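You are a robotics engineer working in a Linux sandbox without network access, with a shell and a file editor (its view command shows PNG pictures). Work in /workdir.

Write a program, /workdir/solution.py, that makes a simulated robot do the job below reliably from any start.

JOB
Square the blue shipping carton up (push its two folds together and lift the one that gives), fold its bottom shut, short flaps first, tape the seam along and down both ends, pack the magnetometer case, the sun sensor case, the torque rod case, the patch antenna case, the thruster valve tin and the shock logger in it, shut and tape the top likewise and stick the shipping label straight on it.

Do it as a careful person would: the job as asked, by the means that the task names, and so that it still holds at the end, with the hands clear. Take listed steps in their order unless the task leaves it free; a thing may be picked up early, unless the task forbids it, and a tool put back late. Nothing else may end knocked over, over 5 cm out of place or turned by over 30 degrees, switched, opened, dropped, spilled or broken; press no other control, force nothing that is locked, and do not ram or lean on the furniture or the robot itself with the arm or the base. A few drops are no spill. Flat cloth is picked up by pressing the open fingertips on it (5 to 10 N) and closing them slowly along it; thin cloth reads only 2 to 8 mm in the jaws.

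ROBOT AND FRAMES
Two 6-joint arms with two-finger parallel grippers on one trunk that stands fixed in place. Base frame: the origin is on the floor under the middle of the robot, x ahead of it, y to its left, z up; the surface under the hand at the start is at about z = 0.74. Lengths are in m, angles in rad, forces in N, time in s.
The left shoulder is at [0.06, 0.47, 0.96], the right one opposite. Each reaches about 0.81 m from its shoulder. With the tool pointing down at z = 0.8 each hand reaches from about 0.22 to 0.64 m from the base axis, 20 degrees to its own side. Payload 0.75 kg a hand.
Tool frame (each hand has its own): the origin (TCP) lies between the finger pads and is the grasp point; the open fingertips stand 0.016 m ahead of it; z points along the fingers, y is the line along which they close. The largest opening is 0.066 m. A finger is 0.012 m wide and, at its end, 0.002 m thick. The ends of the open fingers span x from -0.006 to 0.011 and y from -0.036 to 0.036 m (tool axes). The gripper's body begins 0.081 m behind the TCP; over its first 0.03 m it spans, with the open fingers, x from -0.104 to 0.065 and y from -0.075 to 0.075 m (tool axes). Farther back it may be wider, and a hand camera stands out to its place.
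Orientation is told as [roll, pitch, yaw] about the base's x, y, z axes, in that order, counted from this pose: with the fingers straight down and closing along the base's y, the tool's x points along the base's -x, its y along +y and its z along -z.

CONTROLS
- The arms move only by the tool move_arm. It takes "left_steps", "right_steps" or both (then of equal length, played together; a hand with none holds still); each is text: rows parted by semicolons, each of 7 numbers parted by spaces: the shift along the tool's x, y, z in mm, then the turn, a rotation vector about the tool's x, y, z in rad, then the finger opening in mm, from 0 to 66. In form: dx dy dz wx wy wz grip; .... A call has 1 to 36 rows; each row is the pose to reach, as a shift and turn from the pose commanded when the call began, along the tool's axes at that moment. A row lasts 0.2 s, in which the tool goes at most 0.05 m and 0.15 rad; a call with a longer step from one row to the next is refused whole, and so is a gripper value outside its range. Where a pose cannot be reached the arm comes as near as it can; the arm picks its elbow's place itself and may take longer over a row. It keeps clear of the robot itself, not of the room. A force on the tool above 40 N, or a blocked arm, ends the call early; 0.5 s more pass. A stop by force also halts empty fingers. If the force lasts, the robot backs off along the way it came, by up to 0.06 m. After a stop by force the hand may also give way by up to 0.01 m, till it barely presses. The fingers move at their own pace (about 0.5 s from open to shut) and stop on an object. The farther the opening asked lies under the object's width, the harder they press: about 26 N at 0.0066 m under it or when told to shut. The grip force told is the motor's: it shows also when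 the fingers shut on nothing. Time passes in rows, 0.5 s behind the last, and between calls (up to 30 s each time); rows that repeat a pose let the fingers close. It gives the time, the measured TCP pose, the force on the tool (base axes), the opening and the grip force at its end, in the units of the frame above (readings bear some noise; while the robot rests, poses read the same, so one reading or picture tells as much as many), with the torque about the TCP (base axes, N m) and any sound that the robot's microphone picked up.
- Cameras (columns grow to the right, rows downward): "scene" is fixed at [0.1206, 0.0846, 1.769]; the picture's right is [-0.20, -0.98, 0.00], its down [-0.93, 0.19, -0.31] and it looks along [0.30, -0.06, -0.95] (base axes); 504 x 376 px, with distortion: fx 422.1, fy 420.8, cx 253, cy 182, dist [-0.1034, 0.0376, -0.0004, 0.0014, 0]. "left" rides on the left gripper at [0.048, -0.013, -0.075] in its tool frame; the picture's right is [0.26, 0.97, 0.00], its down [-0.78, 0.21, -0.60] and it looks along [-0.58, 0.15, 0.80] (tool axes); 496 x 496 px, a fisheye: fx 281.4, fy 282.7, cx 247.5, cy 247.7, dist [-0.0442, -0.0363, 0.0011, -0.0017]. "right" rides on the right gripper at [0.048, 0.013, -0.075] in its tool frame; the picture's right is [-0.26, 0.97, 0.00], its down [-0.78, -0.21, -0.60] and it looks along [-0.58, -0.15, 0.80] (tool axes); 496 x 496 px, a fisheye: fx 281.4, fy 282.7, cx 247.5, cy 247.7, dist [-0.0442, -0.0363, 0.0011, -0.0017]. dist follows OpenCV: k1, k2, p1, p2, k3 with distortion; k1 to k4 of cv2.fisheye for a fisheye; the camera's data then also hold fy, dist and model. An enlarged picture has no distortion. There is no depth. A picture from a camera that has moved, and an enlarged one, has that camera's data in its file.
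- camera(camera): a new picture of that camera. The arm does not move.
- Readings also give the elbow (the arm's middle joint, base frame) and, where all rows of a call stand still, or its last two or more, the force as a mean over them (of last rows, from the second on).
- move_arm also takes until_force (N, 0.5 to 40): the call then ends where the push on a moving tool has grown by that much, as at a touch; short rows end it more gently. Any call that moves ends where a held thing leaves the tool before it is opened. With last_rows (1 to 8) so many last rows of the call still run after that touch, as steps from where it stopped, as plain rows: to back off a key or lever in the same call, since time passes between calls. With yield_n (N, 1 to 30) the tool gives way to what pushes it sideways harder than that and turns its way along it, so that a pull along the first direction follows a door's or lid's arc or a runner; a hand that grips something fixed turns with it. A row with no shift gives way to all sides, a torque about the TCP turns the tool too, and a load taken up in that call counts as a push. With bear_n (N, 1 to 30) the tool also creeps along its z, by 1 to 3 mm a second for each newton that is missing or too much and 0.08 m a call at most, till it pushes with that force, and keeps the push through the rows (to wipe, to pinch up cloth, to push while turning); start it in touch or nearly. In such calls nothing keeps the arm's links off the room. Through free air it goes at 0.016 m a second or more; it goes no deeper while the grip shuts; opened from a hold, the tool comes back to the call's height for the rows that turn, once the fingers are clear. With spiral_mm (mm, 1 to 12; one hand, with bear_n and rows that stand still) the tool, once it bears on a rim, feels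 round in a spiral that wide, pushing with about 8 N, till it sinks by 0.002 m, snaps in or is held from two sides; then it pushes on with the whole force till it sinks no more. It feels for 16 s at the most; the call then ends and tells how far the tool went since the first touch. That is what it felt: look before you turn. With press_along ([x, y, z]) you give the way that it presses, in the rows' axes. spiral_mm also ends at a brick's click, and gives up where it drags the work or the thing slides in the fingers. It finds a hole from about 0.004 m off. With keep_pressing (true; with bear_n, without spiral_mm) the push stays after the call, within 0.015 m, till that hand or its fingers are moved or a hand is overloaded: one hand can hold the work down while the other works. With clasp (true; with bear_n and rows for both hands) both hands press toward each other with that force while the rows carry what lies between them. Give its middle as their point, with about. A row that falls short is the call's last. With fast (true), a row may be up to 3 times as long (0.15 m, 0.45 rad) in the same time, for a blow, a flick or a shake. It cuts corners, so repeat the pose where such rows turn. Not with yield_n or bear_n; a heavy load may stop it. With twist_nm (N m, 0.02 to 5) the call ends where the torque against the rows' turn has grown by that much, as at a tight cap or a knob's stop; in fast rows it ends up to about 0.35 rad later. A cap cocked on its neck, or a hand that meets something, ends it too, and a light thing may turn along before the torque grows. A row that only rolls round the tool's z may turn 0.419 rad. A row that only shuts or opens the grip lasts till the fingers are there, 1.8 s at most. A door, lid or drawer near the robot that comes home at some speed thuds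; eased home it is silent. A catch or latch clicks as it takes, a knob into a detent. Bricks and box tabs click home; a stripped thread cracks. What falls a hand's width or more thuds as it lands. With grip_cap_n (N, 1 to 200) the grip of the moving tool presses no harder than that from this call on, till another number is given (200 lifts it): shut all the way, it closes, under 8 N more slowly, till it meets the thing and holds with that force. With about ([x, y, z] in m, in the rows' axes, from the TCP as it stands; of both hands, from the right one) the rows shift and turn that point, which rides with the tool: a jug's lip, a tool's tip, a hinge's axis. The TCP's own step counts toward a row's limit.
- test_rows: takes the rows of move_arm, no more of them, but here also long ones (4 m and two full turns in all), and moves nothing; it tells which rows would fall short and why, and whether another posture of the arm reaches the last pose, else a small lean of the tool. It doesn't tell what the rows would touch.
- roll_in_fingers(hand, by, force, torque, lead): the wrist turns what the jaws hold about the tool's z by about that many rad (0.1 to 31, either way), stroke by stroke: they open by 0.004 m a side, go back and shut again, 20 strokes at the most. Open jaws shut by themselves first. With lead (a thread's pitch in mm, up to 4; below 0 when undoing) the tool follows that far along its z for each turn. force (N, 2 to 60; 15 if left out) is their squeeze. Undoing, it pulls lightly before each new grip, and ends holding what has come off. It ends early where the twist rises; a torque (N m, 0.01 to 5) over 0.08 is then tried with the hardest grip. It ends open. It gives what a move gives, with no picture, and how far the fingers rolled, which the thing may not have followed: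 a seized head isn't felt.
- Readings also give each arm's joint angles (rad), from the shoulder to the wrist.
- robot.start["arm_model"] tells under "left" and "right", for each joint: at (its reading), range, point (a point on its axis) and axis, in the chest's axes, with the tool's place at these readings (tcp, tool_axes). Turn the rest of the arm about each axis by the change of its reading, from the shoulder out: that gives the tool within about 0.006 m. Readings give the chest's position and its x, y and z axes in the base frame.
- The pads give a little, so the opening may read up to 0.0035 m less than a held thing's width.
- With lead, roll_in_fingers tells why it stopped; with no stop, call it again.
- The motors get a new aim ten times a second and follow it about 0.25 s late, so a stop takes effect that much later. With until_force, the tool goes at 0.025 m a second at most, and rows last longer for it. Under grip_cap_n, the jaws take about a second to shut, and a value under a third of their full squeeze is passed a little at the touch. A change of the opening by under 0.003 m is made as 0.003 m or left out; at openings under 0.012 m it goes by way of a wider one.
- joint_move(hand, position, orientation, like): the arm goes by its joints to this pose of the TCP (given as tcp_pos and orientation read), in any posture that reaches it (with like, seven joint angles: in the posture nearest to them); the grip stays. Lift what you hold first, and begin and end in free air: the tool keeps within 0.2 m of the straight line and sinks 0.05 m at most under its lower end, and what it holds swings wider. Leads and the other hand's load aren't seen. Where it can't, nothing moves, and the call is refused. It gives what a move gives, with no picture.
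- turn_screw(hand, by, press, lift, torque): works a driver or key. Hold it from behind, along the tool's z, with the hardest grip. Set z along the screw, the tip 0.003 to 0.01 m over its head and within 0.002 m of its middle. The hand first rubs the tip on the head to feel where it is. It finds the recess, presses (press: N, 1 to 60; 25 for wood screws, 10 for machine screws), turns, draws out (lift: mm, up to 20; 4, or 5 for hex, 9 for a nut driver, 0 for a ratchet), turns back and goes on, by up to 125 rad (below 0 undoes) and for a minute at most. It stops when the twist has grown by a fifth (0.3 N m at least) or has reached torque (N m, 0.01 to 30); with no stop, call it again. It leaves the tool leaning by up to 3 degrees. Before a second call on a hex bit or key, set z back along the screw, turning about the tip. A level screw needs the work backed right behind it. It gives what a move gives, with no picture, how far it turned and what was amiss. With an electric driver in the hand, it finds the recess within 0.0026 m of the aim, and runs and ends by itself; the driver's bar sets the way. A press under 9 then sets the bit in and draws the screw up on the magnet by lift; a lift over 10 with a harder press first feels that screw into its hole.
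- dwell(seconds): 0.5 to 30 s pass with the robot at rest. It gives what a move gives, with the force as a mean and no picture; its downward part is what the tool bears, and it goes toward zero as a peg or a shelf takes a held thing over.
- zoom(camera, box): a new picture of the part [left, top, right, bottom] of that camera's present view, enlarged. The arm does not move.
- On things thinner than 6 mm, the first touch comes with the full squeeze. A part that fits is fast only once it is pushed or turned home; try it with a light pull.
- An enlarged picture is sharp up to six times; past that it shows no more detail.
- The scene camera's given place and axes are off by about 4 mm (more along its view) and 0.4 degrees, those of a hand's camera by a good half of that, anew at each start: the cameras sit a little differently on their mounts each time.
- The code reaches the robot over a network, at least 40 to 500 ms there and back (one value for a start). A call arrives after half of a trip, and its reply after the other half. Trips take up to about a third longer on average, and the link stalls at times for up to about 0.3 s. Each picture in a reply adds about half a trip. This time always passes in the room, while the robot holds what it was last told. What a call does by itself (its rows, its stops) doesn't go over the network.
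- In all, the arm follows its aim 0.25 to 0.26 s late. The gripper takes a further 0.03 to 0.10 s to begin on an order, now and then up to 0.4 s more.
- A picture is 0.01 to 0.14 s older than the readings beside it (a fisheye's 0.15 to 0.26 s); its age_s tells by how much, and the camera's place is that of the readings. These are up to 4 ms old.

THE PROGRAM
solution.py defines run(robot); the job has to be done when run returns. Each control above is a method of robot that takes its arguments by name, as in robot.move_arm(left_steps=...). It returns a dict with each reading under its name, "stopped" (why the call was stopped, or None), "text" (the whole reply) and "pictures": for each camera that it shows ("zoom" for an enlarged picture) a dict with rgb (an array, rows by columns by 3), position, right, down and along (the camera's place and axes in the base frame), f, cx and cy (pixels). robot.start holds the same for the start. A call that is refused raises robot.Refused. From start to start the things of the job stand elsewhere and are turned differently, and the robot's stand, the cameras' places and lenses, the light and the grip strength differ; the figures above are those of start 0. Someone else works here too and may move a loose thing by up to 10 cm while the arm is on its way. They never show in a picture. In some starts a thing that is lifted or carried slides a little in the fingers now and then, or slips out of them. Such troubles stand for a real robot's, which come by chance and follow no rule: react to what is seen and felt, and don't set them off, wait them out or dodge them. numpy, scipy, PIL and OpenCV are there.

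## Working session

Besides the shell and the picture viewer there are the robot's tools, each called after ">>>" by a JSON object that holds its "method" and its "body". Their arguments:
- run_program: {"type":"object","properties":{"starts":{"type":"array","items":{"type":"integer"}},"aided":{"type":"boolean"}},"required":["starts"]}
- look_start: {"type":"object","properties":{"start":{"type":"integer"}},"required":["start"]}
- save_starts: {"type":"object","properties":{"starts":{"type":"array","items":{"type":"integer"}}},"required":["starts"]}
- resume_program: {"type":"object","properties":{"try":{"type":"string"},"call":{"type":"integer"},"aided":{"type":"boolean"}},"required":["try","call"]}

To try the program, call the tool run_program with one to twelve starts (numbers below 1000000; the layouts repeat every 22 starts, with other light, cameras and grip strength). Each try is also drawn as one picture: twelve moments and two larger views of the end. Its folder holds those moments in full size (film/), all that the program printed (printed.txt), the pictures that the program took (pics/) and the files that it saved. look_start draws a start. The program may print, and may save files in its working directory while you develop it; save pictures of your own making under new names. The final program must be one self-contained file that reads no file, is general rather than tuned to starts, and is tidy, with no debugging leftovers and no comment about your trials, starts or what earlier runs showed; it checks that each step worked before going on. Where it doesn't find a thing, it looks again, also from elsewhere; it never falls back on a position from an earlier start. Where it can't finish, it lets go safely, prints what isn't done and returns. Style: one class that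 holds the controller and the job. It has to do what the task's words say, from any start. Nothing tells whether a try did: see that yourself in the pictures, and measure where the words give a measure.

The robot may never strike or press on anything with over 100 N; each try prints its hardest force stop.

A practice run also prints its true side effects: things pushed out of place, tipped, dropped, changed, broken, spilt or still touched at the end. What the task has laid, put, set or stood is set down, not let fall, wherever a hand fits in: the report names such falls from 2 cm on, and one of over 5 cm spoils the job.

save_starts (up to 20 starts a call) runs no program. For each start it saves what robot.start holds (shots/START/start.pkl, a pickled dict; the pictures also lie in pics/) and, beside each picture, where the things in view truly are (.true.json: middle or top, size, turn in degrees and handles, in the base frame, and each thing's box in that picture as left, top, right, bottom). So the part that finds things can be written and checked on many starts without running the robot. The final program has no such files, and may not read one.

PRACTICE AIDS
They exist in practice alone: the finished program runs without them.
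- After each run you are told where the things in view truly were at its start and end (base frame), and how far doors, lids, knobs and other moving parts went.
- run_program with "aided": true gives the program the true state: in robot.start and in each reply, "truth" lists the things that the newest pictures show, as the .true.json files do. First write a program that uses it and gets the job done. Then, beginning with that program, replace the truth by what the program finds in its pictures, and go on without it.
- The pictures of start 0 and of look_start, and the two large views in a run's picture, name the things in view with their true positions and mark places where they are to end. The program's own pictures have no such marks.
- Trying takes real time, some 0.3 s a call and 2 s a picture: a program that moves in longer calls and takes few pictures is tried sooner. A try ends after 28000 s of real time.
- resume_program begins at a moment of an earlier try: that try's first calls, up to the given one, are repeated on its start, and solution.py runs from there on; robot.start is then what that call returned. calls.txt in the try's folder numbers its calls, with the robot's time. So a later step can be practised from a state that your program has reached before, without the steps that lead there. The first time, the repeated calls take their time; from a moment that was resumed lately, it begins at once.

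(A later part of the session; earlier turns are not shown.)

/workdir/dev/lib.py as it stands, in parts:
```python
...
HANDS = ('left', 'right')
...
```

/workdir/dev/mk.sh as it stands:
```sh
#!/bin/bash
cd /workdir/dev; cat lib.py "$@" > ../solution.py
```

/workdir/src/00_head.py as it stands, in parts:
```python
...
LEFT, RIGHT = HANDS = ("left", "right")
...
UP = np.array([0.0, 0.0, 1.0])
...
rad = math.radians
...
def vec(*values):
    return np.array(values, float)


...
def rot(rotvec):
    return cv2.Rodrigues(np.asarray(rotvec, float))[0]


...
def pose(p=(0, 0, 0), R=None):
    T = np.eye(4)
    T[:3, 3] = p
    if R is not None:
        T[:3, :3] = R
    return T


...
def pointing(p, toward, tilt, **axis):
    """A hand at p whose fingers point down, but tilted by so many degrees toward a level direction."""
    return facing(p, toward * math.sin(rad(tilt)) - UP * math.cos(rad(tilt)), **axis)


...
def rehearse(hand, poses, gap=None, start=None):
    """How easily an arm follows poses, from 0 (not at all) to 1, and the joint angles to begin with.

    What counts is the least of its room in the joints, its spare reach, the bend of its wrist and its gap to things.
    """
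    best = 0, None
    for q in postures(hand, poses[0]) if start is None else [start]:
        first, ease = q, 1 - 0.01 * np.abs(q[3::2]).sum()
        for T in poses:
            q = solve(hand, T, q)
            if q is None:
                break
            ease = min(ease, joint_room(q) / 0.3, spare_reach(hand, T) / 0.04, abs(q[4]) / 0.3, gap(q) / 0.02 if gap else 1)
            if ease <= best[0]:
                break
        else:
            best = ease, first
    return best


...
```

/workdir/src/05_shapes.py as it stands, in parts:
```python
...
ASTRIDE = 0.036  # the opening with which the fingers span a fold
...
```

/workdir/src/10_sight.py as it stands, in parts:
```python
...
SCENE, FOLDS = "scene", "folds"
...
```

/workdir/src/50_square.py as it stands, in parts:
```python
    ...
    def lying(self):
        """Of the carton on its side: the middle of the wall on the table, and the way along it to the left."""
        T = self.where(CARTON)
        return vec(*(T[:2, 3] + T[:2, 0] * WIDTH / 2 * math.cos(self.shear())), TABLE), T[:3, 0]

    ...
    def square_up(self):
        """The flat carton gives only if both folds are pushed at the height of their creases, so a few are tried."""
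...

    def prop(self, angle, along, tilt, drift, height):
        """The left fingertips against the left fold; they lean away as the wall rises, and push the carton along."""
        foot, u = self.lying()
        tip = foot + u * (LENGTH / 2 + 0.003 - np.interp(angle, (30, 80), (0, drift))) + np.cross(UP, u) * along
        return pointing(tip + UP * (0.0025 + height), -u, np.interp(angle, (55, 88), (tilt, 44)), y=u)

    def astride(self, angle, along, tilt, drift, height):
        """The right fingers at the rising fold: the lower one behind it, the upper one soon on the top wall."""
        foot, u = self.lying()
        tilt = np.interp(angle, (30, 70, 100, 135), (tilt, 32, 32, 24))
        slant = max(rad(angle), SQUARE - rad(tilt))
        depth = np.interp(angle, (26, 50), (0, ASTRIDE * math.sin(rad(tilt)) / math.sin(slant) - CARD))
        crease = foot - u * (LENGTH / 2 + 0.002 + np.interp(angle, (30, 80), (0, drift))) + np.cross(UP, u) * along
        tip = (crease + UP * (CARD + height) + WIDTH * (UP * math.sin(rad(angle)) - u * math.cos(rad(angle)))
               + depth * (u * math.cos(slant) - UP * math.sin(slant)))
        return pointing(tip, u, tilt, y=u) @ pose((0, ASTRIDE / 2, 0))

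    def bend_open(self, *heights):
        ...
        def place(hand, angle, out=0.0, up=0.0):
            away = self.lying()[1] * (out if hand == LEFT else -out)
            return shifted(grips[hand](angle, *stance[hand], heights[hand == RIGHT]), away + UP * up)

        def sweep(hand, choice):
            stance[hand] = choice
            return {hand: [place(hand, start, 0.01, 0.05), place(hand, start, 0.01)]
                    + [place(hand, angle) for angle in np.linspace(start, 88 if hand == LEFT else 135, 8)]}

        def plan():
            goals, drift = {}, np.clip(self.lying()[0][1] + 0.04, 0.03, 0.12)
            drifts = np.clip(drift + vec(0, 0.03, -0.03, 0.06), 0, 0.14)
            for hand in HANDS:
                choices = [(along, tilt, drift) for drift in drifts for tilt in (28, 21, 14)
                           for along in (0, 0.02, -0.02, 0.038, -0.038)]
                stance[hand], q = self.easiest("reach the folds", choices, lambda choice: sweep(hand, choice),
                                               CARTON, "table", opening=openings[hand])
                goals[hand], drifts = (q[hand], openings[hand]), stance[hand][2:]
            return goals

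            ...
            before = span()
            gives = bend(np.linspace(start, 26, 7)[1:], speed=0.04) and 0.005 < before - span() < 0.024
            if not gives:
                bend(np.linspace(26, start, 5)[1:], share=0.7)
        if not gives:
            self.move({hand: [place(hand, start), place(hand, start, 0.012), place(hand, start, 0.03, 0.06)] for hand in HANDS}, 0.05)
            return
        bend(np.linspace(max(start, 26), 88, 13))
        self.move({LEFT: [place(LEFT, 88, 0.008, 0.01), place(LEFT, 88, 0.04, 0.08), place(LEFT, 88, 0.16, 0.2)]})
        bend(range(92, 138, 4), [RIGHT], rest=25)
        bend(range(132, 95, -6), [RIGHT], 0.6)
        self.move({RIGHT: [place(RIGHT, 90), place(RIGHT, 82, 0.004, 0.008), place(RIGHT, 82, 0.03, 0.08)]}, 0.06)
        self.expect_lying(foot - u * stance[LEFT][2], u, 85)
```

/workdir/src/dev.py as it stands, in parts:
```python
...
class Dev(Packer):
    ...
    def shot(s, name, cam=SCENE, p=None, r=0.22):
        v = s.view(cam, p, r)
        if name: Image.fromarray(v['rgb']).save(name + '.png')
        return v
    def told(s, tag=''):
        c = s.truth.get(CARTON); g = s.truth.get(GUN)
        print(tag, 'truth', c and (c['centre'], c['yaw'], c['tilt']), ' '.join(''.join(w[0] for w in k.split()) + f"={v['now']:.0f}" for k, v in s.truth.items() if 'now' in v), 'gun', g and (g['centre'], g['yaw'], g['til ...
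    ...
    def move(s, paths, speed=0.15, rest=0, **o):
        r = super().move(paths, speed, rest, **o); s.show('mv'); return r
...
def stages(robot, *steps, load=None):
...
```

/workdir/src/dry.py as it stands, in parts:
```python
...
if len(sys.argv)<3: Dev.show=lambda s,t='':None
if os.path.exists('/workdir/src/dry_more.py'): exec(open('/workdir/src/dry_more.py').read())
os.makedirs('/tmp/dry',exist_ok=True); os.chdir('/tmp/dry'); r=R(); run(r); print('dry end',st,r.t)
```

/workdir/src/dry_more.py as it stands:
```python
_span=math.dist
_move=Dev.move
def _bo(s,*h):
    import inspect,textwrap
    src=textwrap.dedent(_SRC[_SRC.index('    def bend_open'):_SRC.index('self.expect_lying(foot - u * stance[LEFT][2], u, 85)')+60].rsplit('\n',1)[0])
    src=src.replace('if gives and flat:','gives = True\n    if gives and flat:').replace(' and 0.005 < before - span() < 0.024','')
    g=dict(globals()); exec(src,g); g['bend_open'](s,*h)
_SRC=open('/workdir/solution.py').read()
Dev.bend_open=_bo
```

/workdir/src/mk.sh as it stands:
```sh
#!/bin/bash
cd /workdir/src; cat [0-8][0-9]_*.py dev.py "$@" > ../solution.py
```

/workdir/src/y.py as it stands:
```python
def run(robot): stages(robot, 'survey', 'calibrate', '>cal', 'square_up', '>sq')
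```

```bash
cd /workdir/src; python3 - <<'EOF'
s=open('50_square.py').read()
s=s.replace("def prop(self, angle, along, tilt, drift, height):","def prop(self, angle, along, tilt, skew, drift, height):")
s=s.replace("""        return pointing(tip + UP * (0.0025 + height), -u, np.interp(angle, (55, 88), (tilt, 44)), y=u)""",
"""        u = rot(UP * rad(np.interp(angle, (45, 80), (skew, 0)))) @ u
        return pointing(tip + UP * (0.0025 + height), -u, np.interp(angle, (55, 88), (tilt, 44)), y=u)""")
s=s.replace("def astride(self, angle, along, tilt, drift, height):","def astride(self, angle, along, tilt, skew, drift, height):")
s=s.replace("""        return pointing(tip, u, tilt, y=u) @ pose((0, ASTRIDE / 2, 0))""",
"""        u = rot(UP * rad(np.interp(angle, (26, 50), (skew, 0)))) @ u
        return pointing(tip, u, tilt, y=u) @ pose((0, ASTRIDE / 2, 0))""")
s=s.replace("""            goals, drift = {}, np.clip(self.lying()[0][1] + 0.04, 0.03, 0.12)
            drifts = np.clip(drift + vec(0, 0.03, -0.03, 0.06), 0, 0.14)
            for hand in HANDS:
                choices = [(along, tilt, drift) for drift in drifts for tilt in (28, 21, 14)
                           for along in (0, 0.02, -0.02, 0.038, -0.038)]""",
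"""            goals, drifts = {}, np.clip(self.lying()[0][1] + 0.04, 0.04, 0.11) + vec(0, 0.04, -0.04)
            for hand in HANDS:
                choices = [(along, tilt, skew, drift) for tilt in (28, 20) for skew in (0, -25, 25, -45, 45)
                           for drift in drifts for along in (0, 0.035, -0.035)]""")
s=s.replace("stance[hand][2:]","stance[hand][3:]").replace("stance[LEFT][2]","stance[LEFT][3]")
open('50_square.py','w').write(s)
s=open('dry_more.py').read().replace("stance[LEFT][2]","stance[LEFT][3]"); open('dry_more.py','w').write(s)
EOF
./mk.sh y.py; for i in $(seq 0 19); do ./dry.py $i 2>&1 | grep -v '^==\|checkpoint' | cut -c1-150 | sed 's/easiest reach the folds//' | tr '\n' ' '; echo; done
```

```text
   [0.035, 28, 0, 0.08] {'l': (0.71, [-0.7, 0.5, 1.9, -0.7, 0.6, 0.0])}    [0.035, 28, 0, 0.08] {'r': (0.99, [0.3, 0.1, 2.4, 0.9, 0.6, -0.4])} dry end 0 58.099999999999994 
   [0, 28, 0, 0.08] {'l': (0.99, [-0.7, 0.6, 1.7, -0.6, 0.6, -0.3])}    [0.035, 28, -25, 0.08] {'r': (0.99, [0.1, 0.2, 2.3, 0.9, 0.6, -0.3])} dry end 1 59.099999999999994 
   [0, 28, 0, 0.11] {'l': (0.99, [-0.4, 0.6, 1.7, -0.6, 0.9, 0.3])}    [0, 28, 0, 0.11] {'r': (0.99, [0.5, 0.3, 2.2, 0.9, 0.5, 0.0])} dry end 2 58.3 
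   [-0.035, 28, 0, 0.04] {'l': (0.99, [-0.7, 0.7, 1.5, -0.6, 0.7, -0.3])}    [0.035, 28, 45, 0.04] {'r': (0.99, [0.1, 0.4, 2.0, 0.4, 1.1, -0.9])} dry end 3 61.699999999999996 
   [0, 28, 0, 0.054] {'l': (0.9, [-0.8, 0.3, 2.2, -0.9, 0.3, -0.2])}    [0, 28, -25, 0.054] {'r': (0.99, [0.3, 0.4, 2.1, 0.8, 0.6, -0.1])} dry end 4 58.89999999999999 
   [0.035, 28, 0, 0.063] {'l': (0.99, [-0.7, 0.3, 2.2, -0.9, 0.5, 0.1])}    [0, 28, 0, 0.063] {'r': (0.99, [0.3, 0.3, 2.2, 0.8, 0.7, -0.3])} dry end 5 56.900000000000006 
   [-0.035, 28, 0, 0.098] {'l': (0.99, [-0.4, 0.5, 1.8, -0.7, 0.7, 0.0])}    [0.035, 28, 0, 0.098] {'r': (0.94, [0.4, 0.4, 1.9, 0.7, 0.8, -0.2])} dry end 6 59.099999999999994 
   [0, 28, -45, 0.11] {'l': (0.59, [-0.6, 0.3, 2.2, 2.3, -0.6, -2.8])}    [0.035, 28, -25, 0.11] {'r': (0.99, [0.4, 0.8, 1.3, 0.6, 1.1, -0.1])} Traceback (most recent call last):   File "<string>", line 1144, in stages   File "<string>", line 989, in square_up   File "<string>", line 7, in _bo   File "<string>", line 58, in bend_open   File "<string>", line 1128, in move   File "<string>", line 611, in move Failed: the left hand can't reach [0.3  0.18 0.9 ]  dry end 7 38.400000000000006 
   [-0.035, 28, -25, 0.04] {'l': (0.24, [-0.6, 0.7, 1.4, -0.6, 1.0, 0.1])}    [0.035, 28, -45, 0.04] {'r': (0.8, [0.3, 0.1, 2.5, 1.1, 0.3, 0.0])} dry end 8 61.7 
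   [-0.035, 28, -25, 0.0] {'l': (0.96, [-0.8, 0.5, 1.8, -0.7, 0.6, -0.2])}    [0.035, 20, -45, 0.0] {'r': (0.7, [0.1, 0.2, 2.2, 0.6, 0.6, 0.2])} dry end 9 60.7 
   [0, 28, 0, 0.08] {'l': (0.99, [-0.9, 0.5, 1.8, -0.6, 0.5, -0.4])}    [0, 28, 0, 0.08] {'r': (0.99, [0.0, 0.3, 2.2, 0.7, 0.9, -0.6])} dry end 10 57.900000000000006 
   [0, 28, 0, 0.064] {'l': (0.99, [-0.6, 0.4, 2.0, -0.8, 0.6, 0.1])}    [0, 28, 0, 0.064] {'r': (0.97, [0.3, 0.3, 2.2, 0.8, 0.7, -0.3])} dry end 11 57.9 
   [0, 28, 0, 0.095] {'l': (0.99, [-0.5, 0.5, 1.9, -0.7, 0.7, 0.1])}    [0.035, 28, 0, 0.095] {'r': (0.99, [0.4, 0.3, 2.1, 0.8, 0.7, -0.2])} dry end 12 58.10000000000001 
   [0.035, 28, 0, 0.08] {'l': (0.7, [-0.9, 0.7, 1.4, -0.5, 0.7, -0.5])}    [0, 28, 0, 0.08] {'r': (0.9, [-0.2, 0.4, 2.0, 0.6, 0.9, -0.6])} dry end 13 59.9 
   [0, 28, -25, 0.083] {'l': (0.99, [-0.6, 0.3, 2.2, -0.9, 0.6, 0.3])}    [0.035, 20, -45, 0.083] {'r': (0.48, [0.5, 0.3, 2.1, 0.4, 0.5, 0.7])} dry end 14 60.300000000000004 
   [-0.035, 28, 0, 0.1] {'l': (0.16, [-0.5, 0.6, 1.7, -0.7, 0.7, -0.0])}    [0.035, 28, 0, 0.1] {'r': (0.99, [0.3, 0.2, 2.2, 0.8, 0.6, -0.3])} dry end 15 58.50000000000001 
   [0, 28, 0, 0.08] {'l': (0.99, [-0.8, 0.6, 1.6, -0.5, 0.6, -0.6])}    [0, 28, 0, 0.08] {'r': (0.99, [-0.0, 0.5, 1.8, 0.6, 1.0, -0.5])} dry end 16 60.5 
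   [0.035, 28, 0, 0.04] {'l': (0.97, [-0.7, 0.7, 1.5, -0.5, 0.6, -0.6])}    [0, 20, -25, 0.04] {'r': (0.99, [0.1, 0.7, 1.4, 0.4, 1.0, 0.1])} dry end 17 62.3 
   [0.035, 28, 0, 0.08] {'l': (0.87, [-0.7, 0.5, 1.9, -0.8, 0.6, -0.1])}    [0, 28, 0, 0.08] {'r': (0.99, [0.2, 0.3, 2.2, 0.8, 0.7, -0.4])} dry end 18 57.70000000000001 
   [0, 28, 0, 0.095] {'l': (0.99, [-0.5, 0.5, 1.9, -0.7, 0.7, 0.1])}    [0.035, 28, 0, 0.095] {'r': (0.99, [0.4, 0.3, 2.1, 0.8, 0.7, -0.2])} dry end 19 57.7 
```

```bash
cd /workdir/src; python3 - <<'EOF'
s=open('50_square.py').read()
s=s.replace("""        def sweep(hand, choice):
            stance[hand] = choice
            return {hand: [place(hand, start, 0.01, 0.05), place(hand, start, 0.01)]
                    + [place(hand, angle) for angle in np.linspace(start, 88 if hand == LEFT else 135, 8)]}
""","""        def retreat():
            return [place(LEFT, 88, 0.008, 0.01), place(LEFT, 88, 0.04, 0.08), place(LEFT, 88, 0.14, 0.2)]

        def sweep(hand, choice):
            stance[hand] = choice
            return {hand: [place(hand, start, 0.01, 0.05), place(hand, start, 0.01)]
                    + [place(hand, angle) for angle in np.linspace(start, 88, 7)]
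                    + (retreat() if hand == LEFT else [place(hand, 135)])}
""")
s=s.replace("self.move({LEFT: [place(LEFT, 88, 0.008, 0.01), place(LEFT, 88, 0.04, 0.08), place(LEFT, 88, 0.16, 0.2)]})","self.move({LEFT: retreat()})")
open('50_square.py','w').write(s)
s=open('00_head.py').read().replace("abs(q[4]) / 0.3","abs(q[4]) / 0.25"); open('00_head.py','w').write(s)
EOF
cat > y.py <<'EOF'
def sq(s):
    s.quiet = 0; m = s.move
    def mv(*a, **k):
        r = m(*a, **k); s.shot(None, SCENE, (0.4, -0.05, 0.8), 0.25); s.told('     '); return r
    s.move = mv; s.square_up(); del s.move
def q(s): s.quiet = 1
def run(robot): stages(robot, q, 'survey', 'calibrate', '>cal', sq, '>sq')
EOF
./mk.sh y.py; for i in 7 8 9 15; do ./dry.py $i 2>&1 | grep -v '^==\|checkpoint' | cut -c1-150 | sed 's/easiest reach the folds//' | tr '\n' ' '; echo; done
```

```text
   [-0.035, 20, -25, 0.11] {'l': (0.64, [-0.6, 0.3, 2.2, -0.6, 0.5, -0.3])}    [0.035, 28, -25, 0.11] {'r': (0.99, [0.4, 0.8, 1.3, 0.6, 1.1, -0.1])} dry end 7 62.099999999999994 
   [-0.035, 28, -25, 0.04] {'l': (0.24, [-0.6, 0.7, 1.4, -0.6, 1.0, 0.1])}    [0.035, 28, -45, 0.04] {'r': (0.96, [0.3, 0.1, 2.5, 1.1, 0.3, 0.0])} dry end 8 61.7 
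   [-0.035, 28, 0, 0.08] {'l': (0.94, [-0.9, 0.5, 1.9, -0.5, 0.4, -0.7])}    [0.035, 20, -45, 0.08] {'r': (0.7, [0.1, 0.2, 2.2, 0.6, 0.6, 0.2])} dry end 9 60.49999999999999 
   [-0.035, 28, 0, 0.1] {'l': (0.16, [-0.5, 0.6, 1.7, -0.7, 0.7, -0.0])}    [0.035, 28, 0, 0.1] {'r': (0.99, [0.3, 0.2, 2.2, 0.8, 0.6, -0.3])} dry end 15 58.7 
```

>>> {"method": "run_program", "body": {"starts": [0,9,14,7], "aided": true}}

```text
start 0: the program ran to its end; ended at 163 s after 105 calls; force stops 1, the hardest at 46 N; side effects: none; picture: runs/063_start0/film.png
truly, at the start (base frame, m): blue shipping carton middle [0.391, -0.018, 0.742], turned -96.0 degrees; magnetometer case middle [0.532, 0.235, 0.754], turned -41.0 degrees; blue shipping carton inside top [0.346, -0.013, 0.828], turned -96.0 degrees; sun sensor case middle [0.585, 0.082, 0.753], turned 87.0 degrees; torque rod case middle [0.401, 0.359, 0.754], turned -23.0 degrees; patch antenna case middle [0.442, 0.157, 0.751], turned 100.0 degrees; thruster valve tin middle [0.304, 0.316, 0.756], turned 8.0 degrees; shock logger middle [0.334, 0.212, 0.75], turned 44.0 degrees; shipping label middle [0.658, -0.363, 0.815], turned -92.0 degrees; blue shipping carton left wall middle [0.394, 0.017, 0.749], turned to 2.0 degrees (shut 90.0, open 0.0); blue shipping carton left top flap middle [0.484, 0.008, 0.749], turned to 0.0 degrees (shut 90.0, open 0.0); blue shipping carton left bottom flap middle [0.305, 0.026, 0.749], turned to 0.0 degrees (shut 90.0, open 0.0); blue shipping carton back bottom flap middle [0.28, -0.177, 0.752], turned to 0.0 degrees (shut 90.0, open 0.0); blue shipping carton front bottom flap middle [0.297, -0.008, 0.742], turned to 0.0 degrees (shut 90.0, open 0.0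); blue shipping carton back wall middle [0.374, -0.187, 0.752], turned to 178.0 degrees (shut 90.0, open 0.0); blue shipping carton front top flap middle [0.484, -0.027, 0.742], turned to 0.0 degrees (shut 90.0, open 0.0)
truly, at the end (base frame, m): blue shipping carton middle [0.399, -0.417, 0.797], turned -112.0 degrees; magnetometer case middle [0.532, 0.235, 0.754], turned -41.0 degrees; blue shipping carton inside top [0.356, -0.409, 0.884], turned -112.0 degrees; sun sensor case middle [0.585, 0.082, 0.753], turned 87.0 degrees; torque rod case middle [0.401, 0.359, 0.754], turned -23.0 degrees; patch antenna case middle [0.442, 0.157, 0.751], turned 100.0 degrees; thruster valve tin middle [0.304, 0.316, 0.756], turned 8.0 degrees; shock logger middle [0.334, 0.212, 0.75], turned 44.0 degrees; shipping label middle [0.658, -0.363, 0.815], turned -92.0 degrees; blue shipping carton right bottom flap middle [0.262, -0.521, 0.869], turned to -0.0 degrees (shut 90.0, open 0.0); blue shipping carton back bottom flap middle [0.296, -0.432, 0.964], turned to 0.1 degrees (shut 90.0, open 0.0); blue shipping carton right wall middle [0.345, -0.554, 0.867], turned to 77.5 degrees (shut 90.0, open 0.0); blue shipping carton back wall middle [0.383, -0.467, 0.962], turned to 102.5 degrees (shut 90.0, open 0.0); blue shipping carton back top flap middle [0.47, -0.503, 0.96], turned to 0.0 degrees (shut 90.0, open 0.0); blue shipping carton front bottom flap middle [0.312, -0.382, 0.8], turned to 1.3 degrees (shut 90.0, open 0.0); leaflet middle [0.754, 0.019, 0.873], turned -85.0 degrees
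truly, parts that move: blue shipping carton left wall turns from 90 (shut) to 0 (open) degrees: 2 at the start, 2 to 85.8 on the way, 77.5 at the end; blue shipping carton left top flap turns from 90 (shut) to 0 (open) degrees: 0 at the start, 0 to 0 on the way, -0 at the end; blue shipping carton left bottom flap turns from 90 (shut) to 0 (open) degrees: 0 at the start, 0 to 0 on the way, -0 at the end; blue shipping carton back bottom flap turns from 90 (shut) to 0 (open) degrees: 0 at the start, 0 to 0.1 on the way, 0.1 at the end; blue shipping carton front bottom flap turns from 90 (shut) to 0 (open) degrees: 0 at the start, 0 to 1.3 on the way, 1.3 at the end; blue shipping carton back wall turns from 90 (shut) to 0 (open) degrees: 178 at the start, 45 to 178 on the way, 102.5 at the end; blue shipping carton front top flap turns from 90 (shut) to 0 (open) degrees: 0 at the start, 0 to 0 on the way, 0 at the end; blue shipping carton back top flap turns from 90 (shut) to 0 (open) degrees: 0 at the start, 0 to 0 on the way, 0 at the end

start 9: the program ran to its end; ended at 148 s after 100 calls; force stops 1, the hardest at 40 N; side effects: none; picture: runs/063_start9/film.png
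truly, at the start (base frame, m): blue shipping carton middle [0.349, -0.078, 0.742], turned -73.0 degrees; magnetometer case middle [0.572, -0.044, 0.754], turned -29.0 degrees; blue shipping carton inside top [0.306, -0.091, 0.828], turned -73.0 degrees; sun sensor case middle [0.438, 0.152, 0.753], turned 23.0 degrees; torque rod case middle [0.387, 0.322, 0.754], turned -88.0 degrees; patch antenna case middle [0.525, 0.33, 0.751], turned 83.0 degrees; thruster valve tin middle [0.591, 0.186, 0.756], turned 72.0 degrees; shock logger middle [0.433, 0.23, 0.75], turned 7.0 degrees; shipping label middle [0.687, -0.4, 0.815], turned -109.0 degrees; blue shipping carton left bottom flap middle [0.252, -0.07, 0.749], turned to 0.0 degrees (shut 90.0, open 0.0); blue shipping carton front bottom flap middle [0.259, -0.105, 0.742], turned to 0.0 degrees (shut 90.0, open 0.0); blue shipping carton left wall middle [0.338, -0.044, 0.749], turned to 2.0 degrees (shut 90.0, open 0.0); blue shipping carton left top flap middle [0.425, -0.019, 0.749], turned to 0.0 degrees (shut 90.0, open 0.0); blue shipping carton back bottom flap middle [0.307, -0.268, 0.752], turned to 0.0 degrees (shut 90.0, open 0.0); blue shipping carton front top flap middle [0.438, -0.051, 0.742], turned to 0.0 degrees (shut 90.0, open 0.0); blue shipping carton back wall middle [0.397, -0.241, 0.752], turned to 178.0 degrees (shut 90.0, open 0.0)
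truly, at the end (base frame, m): blue shipping carton middle [0.356, -0.468, 0.79], turned -105.0 degrees; magnetometer case middle [0.572, -0.044, 0.754], turned -29.0 degrees; sun sensor case middle [0.438, 0.152, 0.753], turned 23.0 degrees; torque rod case middle [0.387, 0.322, 0.754], turned -88.0 degrees; patch antenna case middle [0.525, 0.33, 0.751], turned 83.0 degrees; thruster valve tin middle [0.591, 0.186, 0.756], turned 72.0 degrees; shock logger middle [0.433, 0.23, 0.75], turned 7.0 degrees; shipping label middle [0.687, -0.4, 0.815], turned -109.0 degrees; blue shipping carton left wall middle [0.368, -0.337, 0.855], turned to 88.0 degrees (shut 90.0, open 0.0); blue shipping carton left top flap middle [0.453, -0.355, 0.876], turned to 0.0 degrees (shut 90.0, open 0.0); blue shipping carton left bottom flap middle [0.283, -0.318, 0.833], turned to 0.0 degrees (shut 90.0, open 0.0); blue shipping carton back wall middle [0.32, -0.438, 0.957], turned to 92.0 degrees (shut 90.0, open 0.0); blue shipping carton back top flap middle [0.409, -0.458, 0.979], turned to 0.0 degrees (shut 90.0, open 0.0); blue shipping carton back bottom flap middle [0.231, -0.419, 0.935], turned to 0.1 degrees (shut 90.0, open 0.0)
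truly, parts that move: blue shipping carton left bottom flap turns from 90 (shut) to 0 (open) degrees: 0 at the start, 0 to 0 on the way, 0 at the end; blue shipping carton front bottom flap turns from 90 (shut) to 0 (open) degrees: 0 at the start, 0 to 1.9 on the way, 1.7 at the end; blue shipping carton left wall turns from 90 (shut) to 0 (open) degrees: 2 at the start, 2 to 88 on the way, 88 at the end; blue shipping carton left top flap turns from 90 (shut) to 0 (open) degrees: 0 at the start, 0 to 0 on the way, 0 at the end; blue shipping carton back bottom flap turns from 90 (shut) to 0 (open) degrees: 0 at the start, 0 to 0.1 on the way, 0.1 at the end; blue shipping carton front top flap turns from 90 (shut) to 0 (open) degrees: 0 at the start, 0 to 0 on the way, 0 at the end; blue shipping carton back wall turns from 90 (shut) to 0 (open) degrees: 178 at the start, 45 to 178 on the way, 92 at the end; blue shipping carton back top flap turns from 90 (shut) to 0 (open) degrees: 0 at the start, 0 to 0 on the way, 0 at the end

start 14: the program ran to its end; ended at 260 s after 153 calls; force stops 5, the hardest at 52 N; side effects: none; picture: runs/063_start14/film.png
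truly, at the start (base frame, m): blue shipping carton middle [0.348, 0.043, 0.742], turned -75.0 degrees; magnetometer case middle [0.558, 0.056, 0.754], turned -70.0 degrees; blue shipping carton inside top [0.305, 0.032, 0.828], turned -75.0 degrees; sun sensor case middle [0.383, 0.255, 0.753], turned -149.0 degrees; torque rod case middle [0.477, 0.344, 0.754], turned 107.0 degrees; patch antenna case middle [0.612, 0.172, 0.751], turned -87.0 degrees; thruster valve tin middle [0.632, 0.355, 0.756], turned 150.0 degrees; shock logger middle [0.367, 0.363, 0.75], turned -15.0 degrees; shipping label middle [0.734, -0.352, 0.815], turned -64.0 degrees; blue shipping carton back bottom flap middle [0.301, -0.145, 0.752], turned to 0.0 degrees (shut 90.0, open 0.0); blue shipping carton front bottom flap middle [0.257, 0.019, 0.742], turned to 0.0 degrees (shut 90.0, open 0.0); blue shipping carton back wall middle [0.391, -0.121, 0.752], turned to 178.0 degrees (shut 90.0, open 0.0); blue shipping carton left bottom flap middle [0.252, 0.054, 0.749], turned to 0.0 degrees (shut 90.0, open 0.0); blue shipping carton left top flap middle [0.426, 0.1, 0.749], turned to 0.0 degrees (shut 90.0, open 0.0); blue shipping carton left wall middle [0.339, 0.077, 0.749], turned to 2.0 degrees (shut 90.0, open 0.0); blue shipping carton back top flap middle [0.482, -0.097, 0.752], turned to 0.0 degrees (shut 90.0, open 0.0)
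truly, at the end (base frame, m): blue shipping carton middle [0.023, -1.134, 0.175], turned 66.0 degrees; magnetometer case middle [0.558, 0.056, 0.754], turned -70.0 degrees; sun sensor case middle [0.383, 0.255, 0.753], turned -149.0 degrees; torque rod case middle [0.477, 0.344, 0.754], turned 107.0 degrees; patch antenna case middle [0.612, 0.172, 0.751], turned -87.0 degrees; thruster valve tin middle [0.632, 0.355, 0.756], turned 150.0 degrees; shock logger middle [0.367, 0.363, 0.75], turned -15.0 degrees; shipping label middle [0.734, -0.352, 0.815], turned -64.0 degrees; leaflet middle [0.805, 0.006, 0.873], turned -90.0 degrees
truly, parts that move: blue shipping carton back bottom flap turns from 90 (shut) to 0 (open) degrees: 0 at the start, 0 to 0.1 on the way, 0.1 at the end; blue shipping carton front bottom flap turns from 90 (shut) to 0 (open) degrees: 0 at the start, 0 to 1.2 on the way, 1.1 at the end; blue shipping carton back wall turns from 90 (shut) to 0 (open) degrees: 178 at the start, 45 to 178 on the way, 85.4 at the end; blue shipping carton left bottom flap turns from 90 (shut) to 0 (open) degrees: 0 at the start, 0 to 1.2 on the way, 1.2 at the end; blue shipping carton left top flap turns from 90 (shut) to 0 (open) degrees: 0 at the start, 0 to 0.2 on the way, 0.2 at the end; blue shipping carton left wall turns from 90 (shut) to 0 (open) degrees: 2 at the start, 2 to 94.6 on the way, 94.6 at the end; blue shipping carton back top flap turns from 90 (shut) to 0 (open) degrees: 0 at the start, 0 to 0.2 on the way, 0.2 at the end; blue shipping carton front top flap turns from 90 (shut) to 0 (open) degrees: 0 at the start, 0 to 0.8 on the way, 0.8 at the end

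start 7: the program ran to its end; ended at 217 s after 125 calls; force stops 4, the hardest at 47 N; side effects: none; picture: runs/063_start7/film.png
truly, at the start (base frame, m): blue shipping carton middle [0.379, 0.074, 0.742], turned -55.0 degrees; magnetometer case middle [0.307, 0.268, 0.754], turned -166.0 degrees; blue shipping carton inside top [0.342, 0.049, 0.828], turned -55.0 degrees; sun sensor case middle [0.552, 0.356, 0.753], turned 92.0 degrees; torque rod case middle [0.553, 0.223, 0.754], turned 79.0 degrees; patch antenna case middle [0.644, 0.179, 0.751], turned -129.0 degrees; thruster valve tin middle [0.355, 0.476, 0.756], turned 112.0 degrees; shock logger middle [0.286, 0.362, 0.75], turned 60.0 degrees; shipping label middle [0.67, -0.311, 0.815], turned -101.0 degrees; blue shipping carton front bottom flap middle [0.301, 0.02, 0.742], turned to 0.0 degrees (shut 90.0, open 0.0); blue shipping carton left bottom flap middle [0.285, 0.052, 0.749], turned to 0.0 degrees (shut 90.0, open 0.0); blue shipping carton back bottom flap middle [0.398, -0.119, 0.752], turned to 0.0 degrees (shut 90.0, open 0.0); blue shipping carton left wall middle [0.359, 0.103, 0.749], turned to 2.0 degrees (shut 90.0, open 0.0); blue shipping carton back wall middle [0.475, -0.066, 0.752], turned to 178.0 degrees (shut 90.0, open 0.0); blue shipping carton left top flap middle [0.432, 0.154, 0.749], turned to 0.0 degrees (shut 90.0, open 0.0); blue shipping carton front top flap middle [0.456, 0.127, 0.742], turned to 0.0 degrees (shut 90.0, open 0.0)
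truly, at the end (base frame, m): blue shipping carton middle [0.087, -0.865, 0.156], turned -92.0 degrees; magnetometer case middle [0.307, 0.268, 0.754], turned -166.0 degrees; blue shipping carton inside top [0.132, -0.867, 0.069], turned -92.0 degrees; sun sensor case middle [0.552, 0.356, 0.753], turned 92.0 degrees; torque rod case middle [0.553, 0.223, 0.754], turned 79.0 degrees; patch antenna case middle [0.644, 0.179, 0.751], turned -129.0 degrees; thruster valve tin middle [0.355, 0.476, 0.756], turned 112.0 degrees; shock logger middle [0.286, 0.362, 0.75], turned 60.0 degrees; shipping label middle [0.67, -0.311, 0.815], turned -101.0 degrees; leaflet middle [0.806, 0.024, 0.873], turned -88.0 degrees
truly, parts that move: blue shipping carton front bottom flap turns from 90 (shut) to 0 (open) degrees: 0 at the start, 0 to 2.8 on the way, 1.2 at the end; blue shipping carton left bottom flap turns from 90 (shut) to 0 (open) degrees: 0 at the start, 0 to 0 on the way, 0 at the end; blue shipping carton back bottom flap turns from 90 (shut) to 0 (open) degrees: 0 at the start, -0.8 to 0 on the way, -0.8 at the end; blue shipping carton left wall turns from 90 (shut) to 0 (open) degrees: 2 at the start, 2 to 87.9 on the way, 87.9 at the end; blue shipping carton back wall turns from 90 (shut) to 0 (open) degrees: 178 at the start, 45 to 178 on the way, 85.6 at the end; blue shipping carton left top flap turns from 90 (shut) to 0 (open) degrees: 0 at the start, 0 to 0 on the way, 0 at the end; blue shipping carton front top flap turns from 90 (shut) to 0 (open) degrees: 0 at the start, 0 to 0.2 on the way, 0.1 at the end; blue shipping carton back top flap turns from 90 (shut) to 0 (open) degrees: 0 at the start, 0 to 0 on the way, 0 at the end
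```

```bash
cd /workdir/runs; sed -n '/== sq/,$p' 063_start0/log.txt | cut -c1-210 | sed 's/truth ([^)]*)//' | head -60
```

```text
== sq
  easiest reach the folds [0.035, 28, 0, 0.08] {'l': (0.75, [-0.7, 0.5, 1.9, -0.7, 0.6, -0.0])}
  easiest reach the folds [0.035, 28, 0, 0.08] {'r': (0.99, [0.3, 0.1, 2.4, 0.9, 0.6, -0.4])}
  [49] fit carton left 0.96 [ 0.378 -0.105  0.74 ] 84.5 [2. 0. 0. 0. 0.] [ 0.2  0.2 -0.2 -1.1  1.7 -0.1]
  [51] fit carton right 0.96 [ 0.377 -0.104  0.74 ] 84.2 [2. 0. 0. 0. 0.] [ 0.   0.2 -0.3  1.1  1.5  2.1]
[52] t=86 mv | l [0.365 0.116 0.748] e[ 1 -1  0] F[-4  3  2] g0.0 | r [ 0.32  -0.302  0.763] e[-2 -1  0] F[ 0 -1  2] g36.1
       lw=2 ltf=0 lbf=0 bbf=0 fbf=0 bw=178 ftf=0 btf=0 rw=2 rbf=-0 gun ([0.417, -0.404, 0.769], 27.0, 0)
[54] t=88 STOP stopped in row 5 (right hand): the force on the tool passed its limit at 46 N (the readings are from | l [0.365 0.115 0.74 ] e[ 1 -1  3] F[-2  3  7] g0.0 | r [ 0.32  -0.302  0.75 ] e[-1 -1  5] F[
[56] t=90 mv | l [0.365 0.113 0.74 ] e[ 0 -1  1] F[ 1 -2 -1] g0.0 | r [ 0.32  -0.302  0.75 ] e[0 0 0] F[1 1 1] g35.3
       lw=2 ltf=0 lbf=0 bbf=0 fbf=0 bw=178 ftf=0 btf=0 rw=2 rbf=-0 gun ([0.417, -0.404, 0.769], 27.0, 0)
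[58] t=92 mv | l [0.364 0.106 0.742] e[ 1 -1  0] F[-4  4  2] g0.0 | r [ 0.323 -0.291  0.758] e[1 0 0] F[-3 -1  2] g36.1
       lw=2 ltf=0 lbf=0 bbf=0 fbf=0 bw=178 ftf=0 btf=0 rw=2 rbf=-0 gun ([0.417, -0.404, 0.769], 27.0, 0)
[60] t=94 mv | l [0.363 0.101 0.745] e[  8  18 -10] F[ 2 18 -1] g0.0 | r [ 0.325 -0.288  0.76 ] e[  2 -11  -5] F[ -2 -17  -3] g38.9
       lw=2 ltf=0 lbf=0 bbf=0 fbf=-0 bw=178 ftf=0 btf=0 rw=2 rbf=-0 gun ([0.417, -0.404, 0.769], 27.0, 0)
[62] t=98 mv | l [0.362 0.102 0.744] e[ 5 13 -8] F[4 8 0] g0.0 | r [ 0.324 -0.271  0.826] e[ 2 -6 -2] F[-1 -9 -2] g37.2
       lw=26 ltf=0 lbf=0 bbf=0 fbf=-0 bw=154 ftf=0 btf=0 rw=2 rbf=-0 gun ([0.417, -0.404, 0.769], 27.0, 0)
[64] t=101 mv | l [0.363 0.034 0.741] e[12 16 -7] F[ 4 15  4] g0.0 | r [ 0.335 -0.205  0.92 ] e[16  6 33] F[-3 -9 33] g33.3
       lw=85 ltf=0 lbf=0 bbf=0 fbf=0 bw=95 ftf=0 btf=0 rw=85 rbf=-0 gun ([0.417, -0.404, 0.769], 27.0, 0)
[66] t=104 mv | l [0.369 0.166 0.943] e[0 0 0] F[ 0 -1 -3] g0.0 | r [ 0.335 -0.203  0.921] e[16  8 33] F[-3 -7 34] g33.3
       lw=86 ltf=0 lbf=0 bbf=0 fbf=0 bw=94 ftf=0 btf=0 rw=86 rbf=-0 rtf=-0 gun ([0.417, -0.404, 0.769], 27.0, 0)
[69] t=114 mv | l [0.371 0.166 0.946] e[2 0 4] F[ 1 -1 -2] g0.0 | r [ 0.347 -0.096  0.869] e[13  8 37] F[ -5 -12  32] g35.3
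       lw=86 ltf=0 lbf=0 bbf=0 fbf=1 bw=45 ftf=0 btf=0 rw=135 rbf=-0 rtf=-0 gun ([0.417, -0.404, 0.769], 27.0, 0)
[71] t=118 mv | l [0.371 0.166 0.947] e[2 0 4] F[ 2 -2 -2] g0.0 | r [ 0.326 -0.188  0.895] e[0 1 1] F[4 4 0] g35.8
       lw=86 ltf=0 lbf=0 bbf=0 fbf=1 bw=57 ftf=0 btf=0 rw=123 rbf=-0 rtf=-0 gun ([0.417, -0.404, 0.769], 27.0, 0)
[73] t=121 mv | l [0.371 0.166 0.948] e[2 0 5] F[ 2 -1 -2] g0.0 | r [ 0.327 -0.253  0.985] e[ 0  0 -1] F[-1  2 -4] g36.1
       lw=86 ltf=0 lbf=0 bbf=0 fbf=1 bw=85 ftf=0 btf=0 rw=95 rbf=-0 rtf=1 gun ([0.417, -0.404, 0.769], 27.0, 0)
  [77] fit carton scene 0.00 [ 0.376 -0.107  0.74 ] 84.2 [85.  0.  0.  0.  0.] 
  [77] fit carton scene 0.00 [ 0.376 -0.105  0.74 ] 84.2 [86.  0.  0.  0.  0.] 
  [77] fit carton scene 0.00 [ 0.373 -0.142  0.74 ] 84.2 [60.  0.  0.  0.  0.] 
  [77] fit carton scene 0.04 [ 0.367 -0.184  0.74 ] 76.7 [40.  0.  0.  0.  0.] 
  [77] fit carton scene 0.06 [ 0.365 -0.188  0.74 ] 72.0 [21.  0.  0.  0.  0.] 
  [77] fit carton scene 0.06 [ 0.36  -0.202  0.74 ] 73.4 [5. 0. 0. 0. 0.] 
  [89] fit carton scene 0.40 [ 0.374 -0.517  0.74 ] 66.9 [10.  0.  0.  0.  0.] 
  [90] fit carton scene 0.18 [ 0.53  -0.501  0.74 ] 63.8 [5. 0. 0. 0. 0.] 
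  [91] fit carton scene 0.10 [ 0.249 -0.709  0.74 ] 70.6 [5. 0. 0. 0. 0.] 
  [92] fit carton scene 0.09 [ 0.833 -0.01   0.74 ] 103.7 [ 4.  0.  0.  0. -0.] 
Traceback (most recent call last):
  File "solution.py", line 1149, in stages
    else: step(s); s.told()
          ~~~~^^^
  File "solution.py", line 1178, in sq
    s.move = mv; s.square_up(); del s.move
                 ~~~~~~~~~~~^^
  File "solution.py", line 991, in square_up
    self.see_lying()
    ~~~~~~~~~~~~~~^^
  File "solution.py", line 984, in see_lying
    self.find(CARTON, around(foot, 0.2))
    ~~~~~~~~~^^^^^^^^^^^^^^^^^^^^^^^^^^^
  File "solution.py", line 896, in find
    raise Failed(f"the {name} is nowhere to be seen")
<run_path>.Failed: the carton is nowhere to be seen

[105] t=162 end | l [0.419 0.068 1.026] e[ 1  1 -2] F[0 0 2] g0.0 | r [ 0.149 -0.61   1.042] e[-2  1 -1] F[ 2 -2  0] g36.1
```

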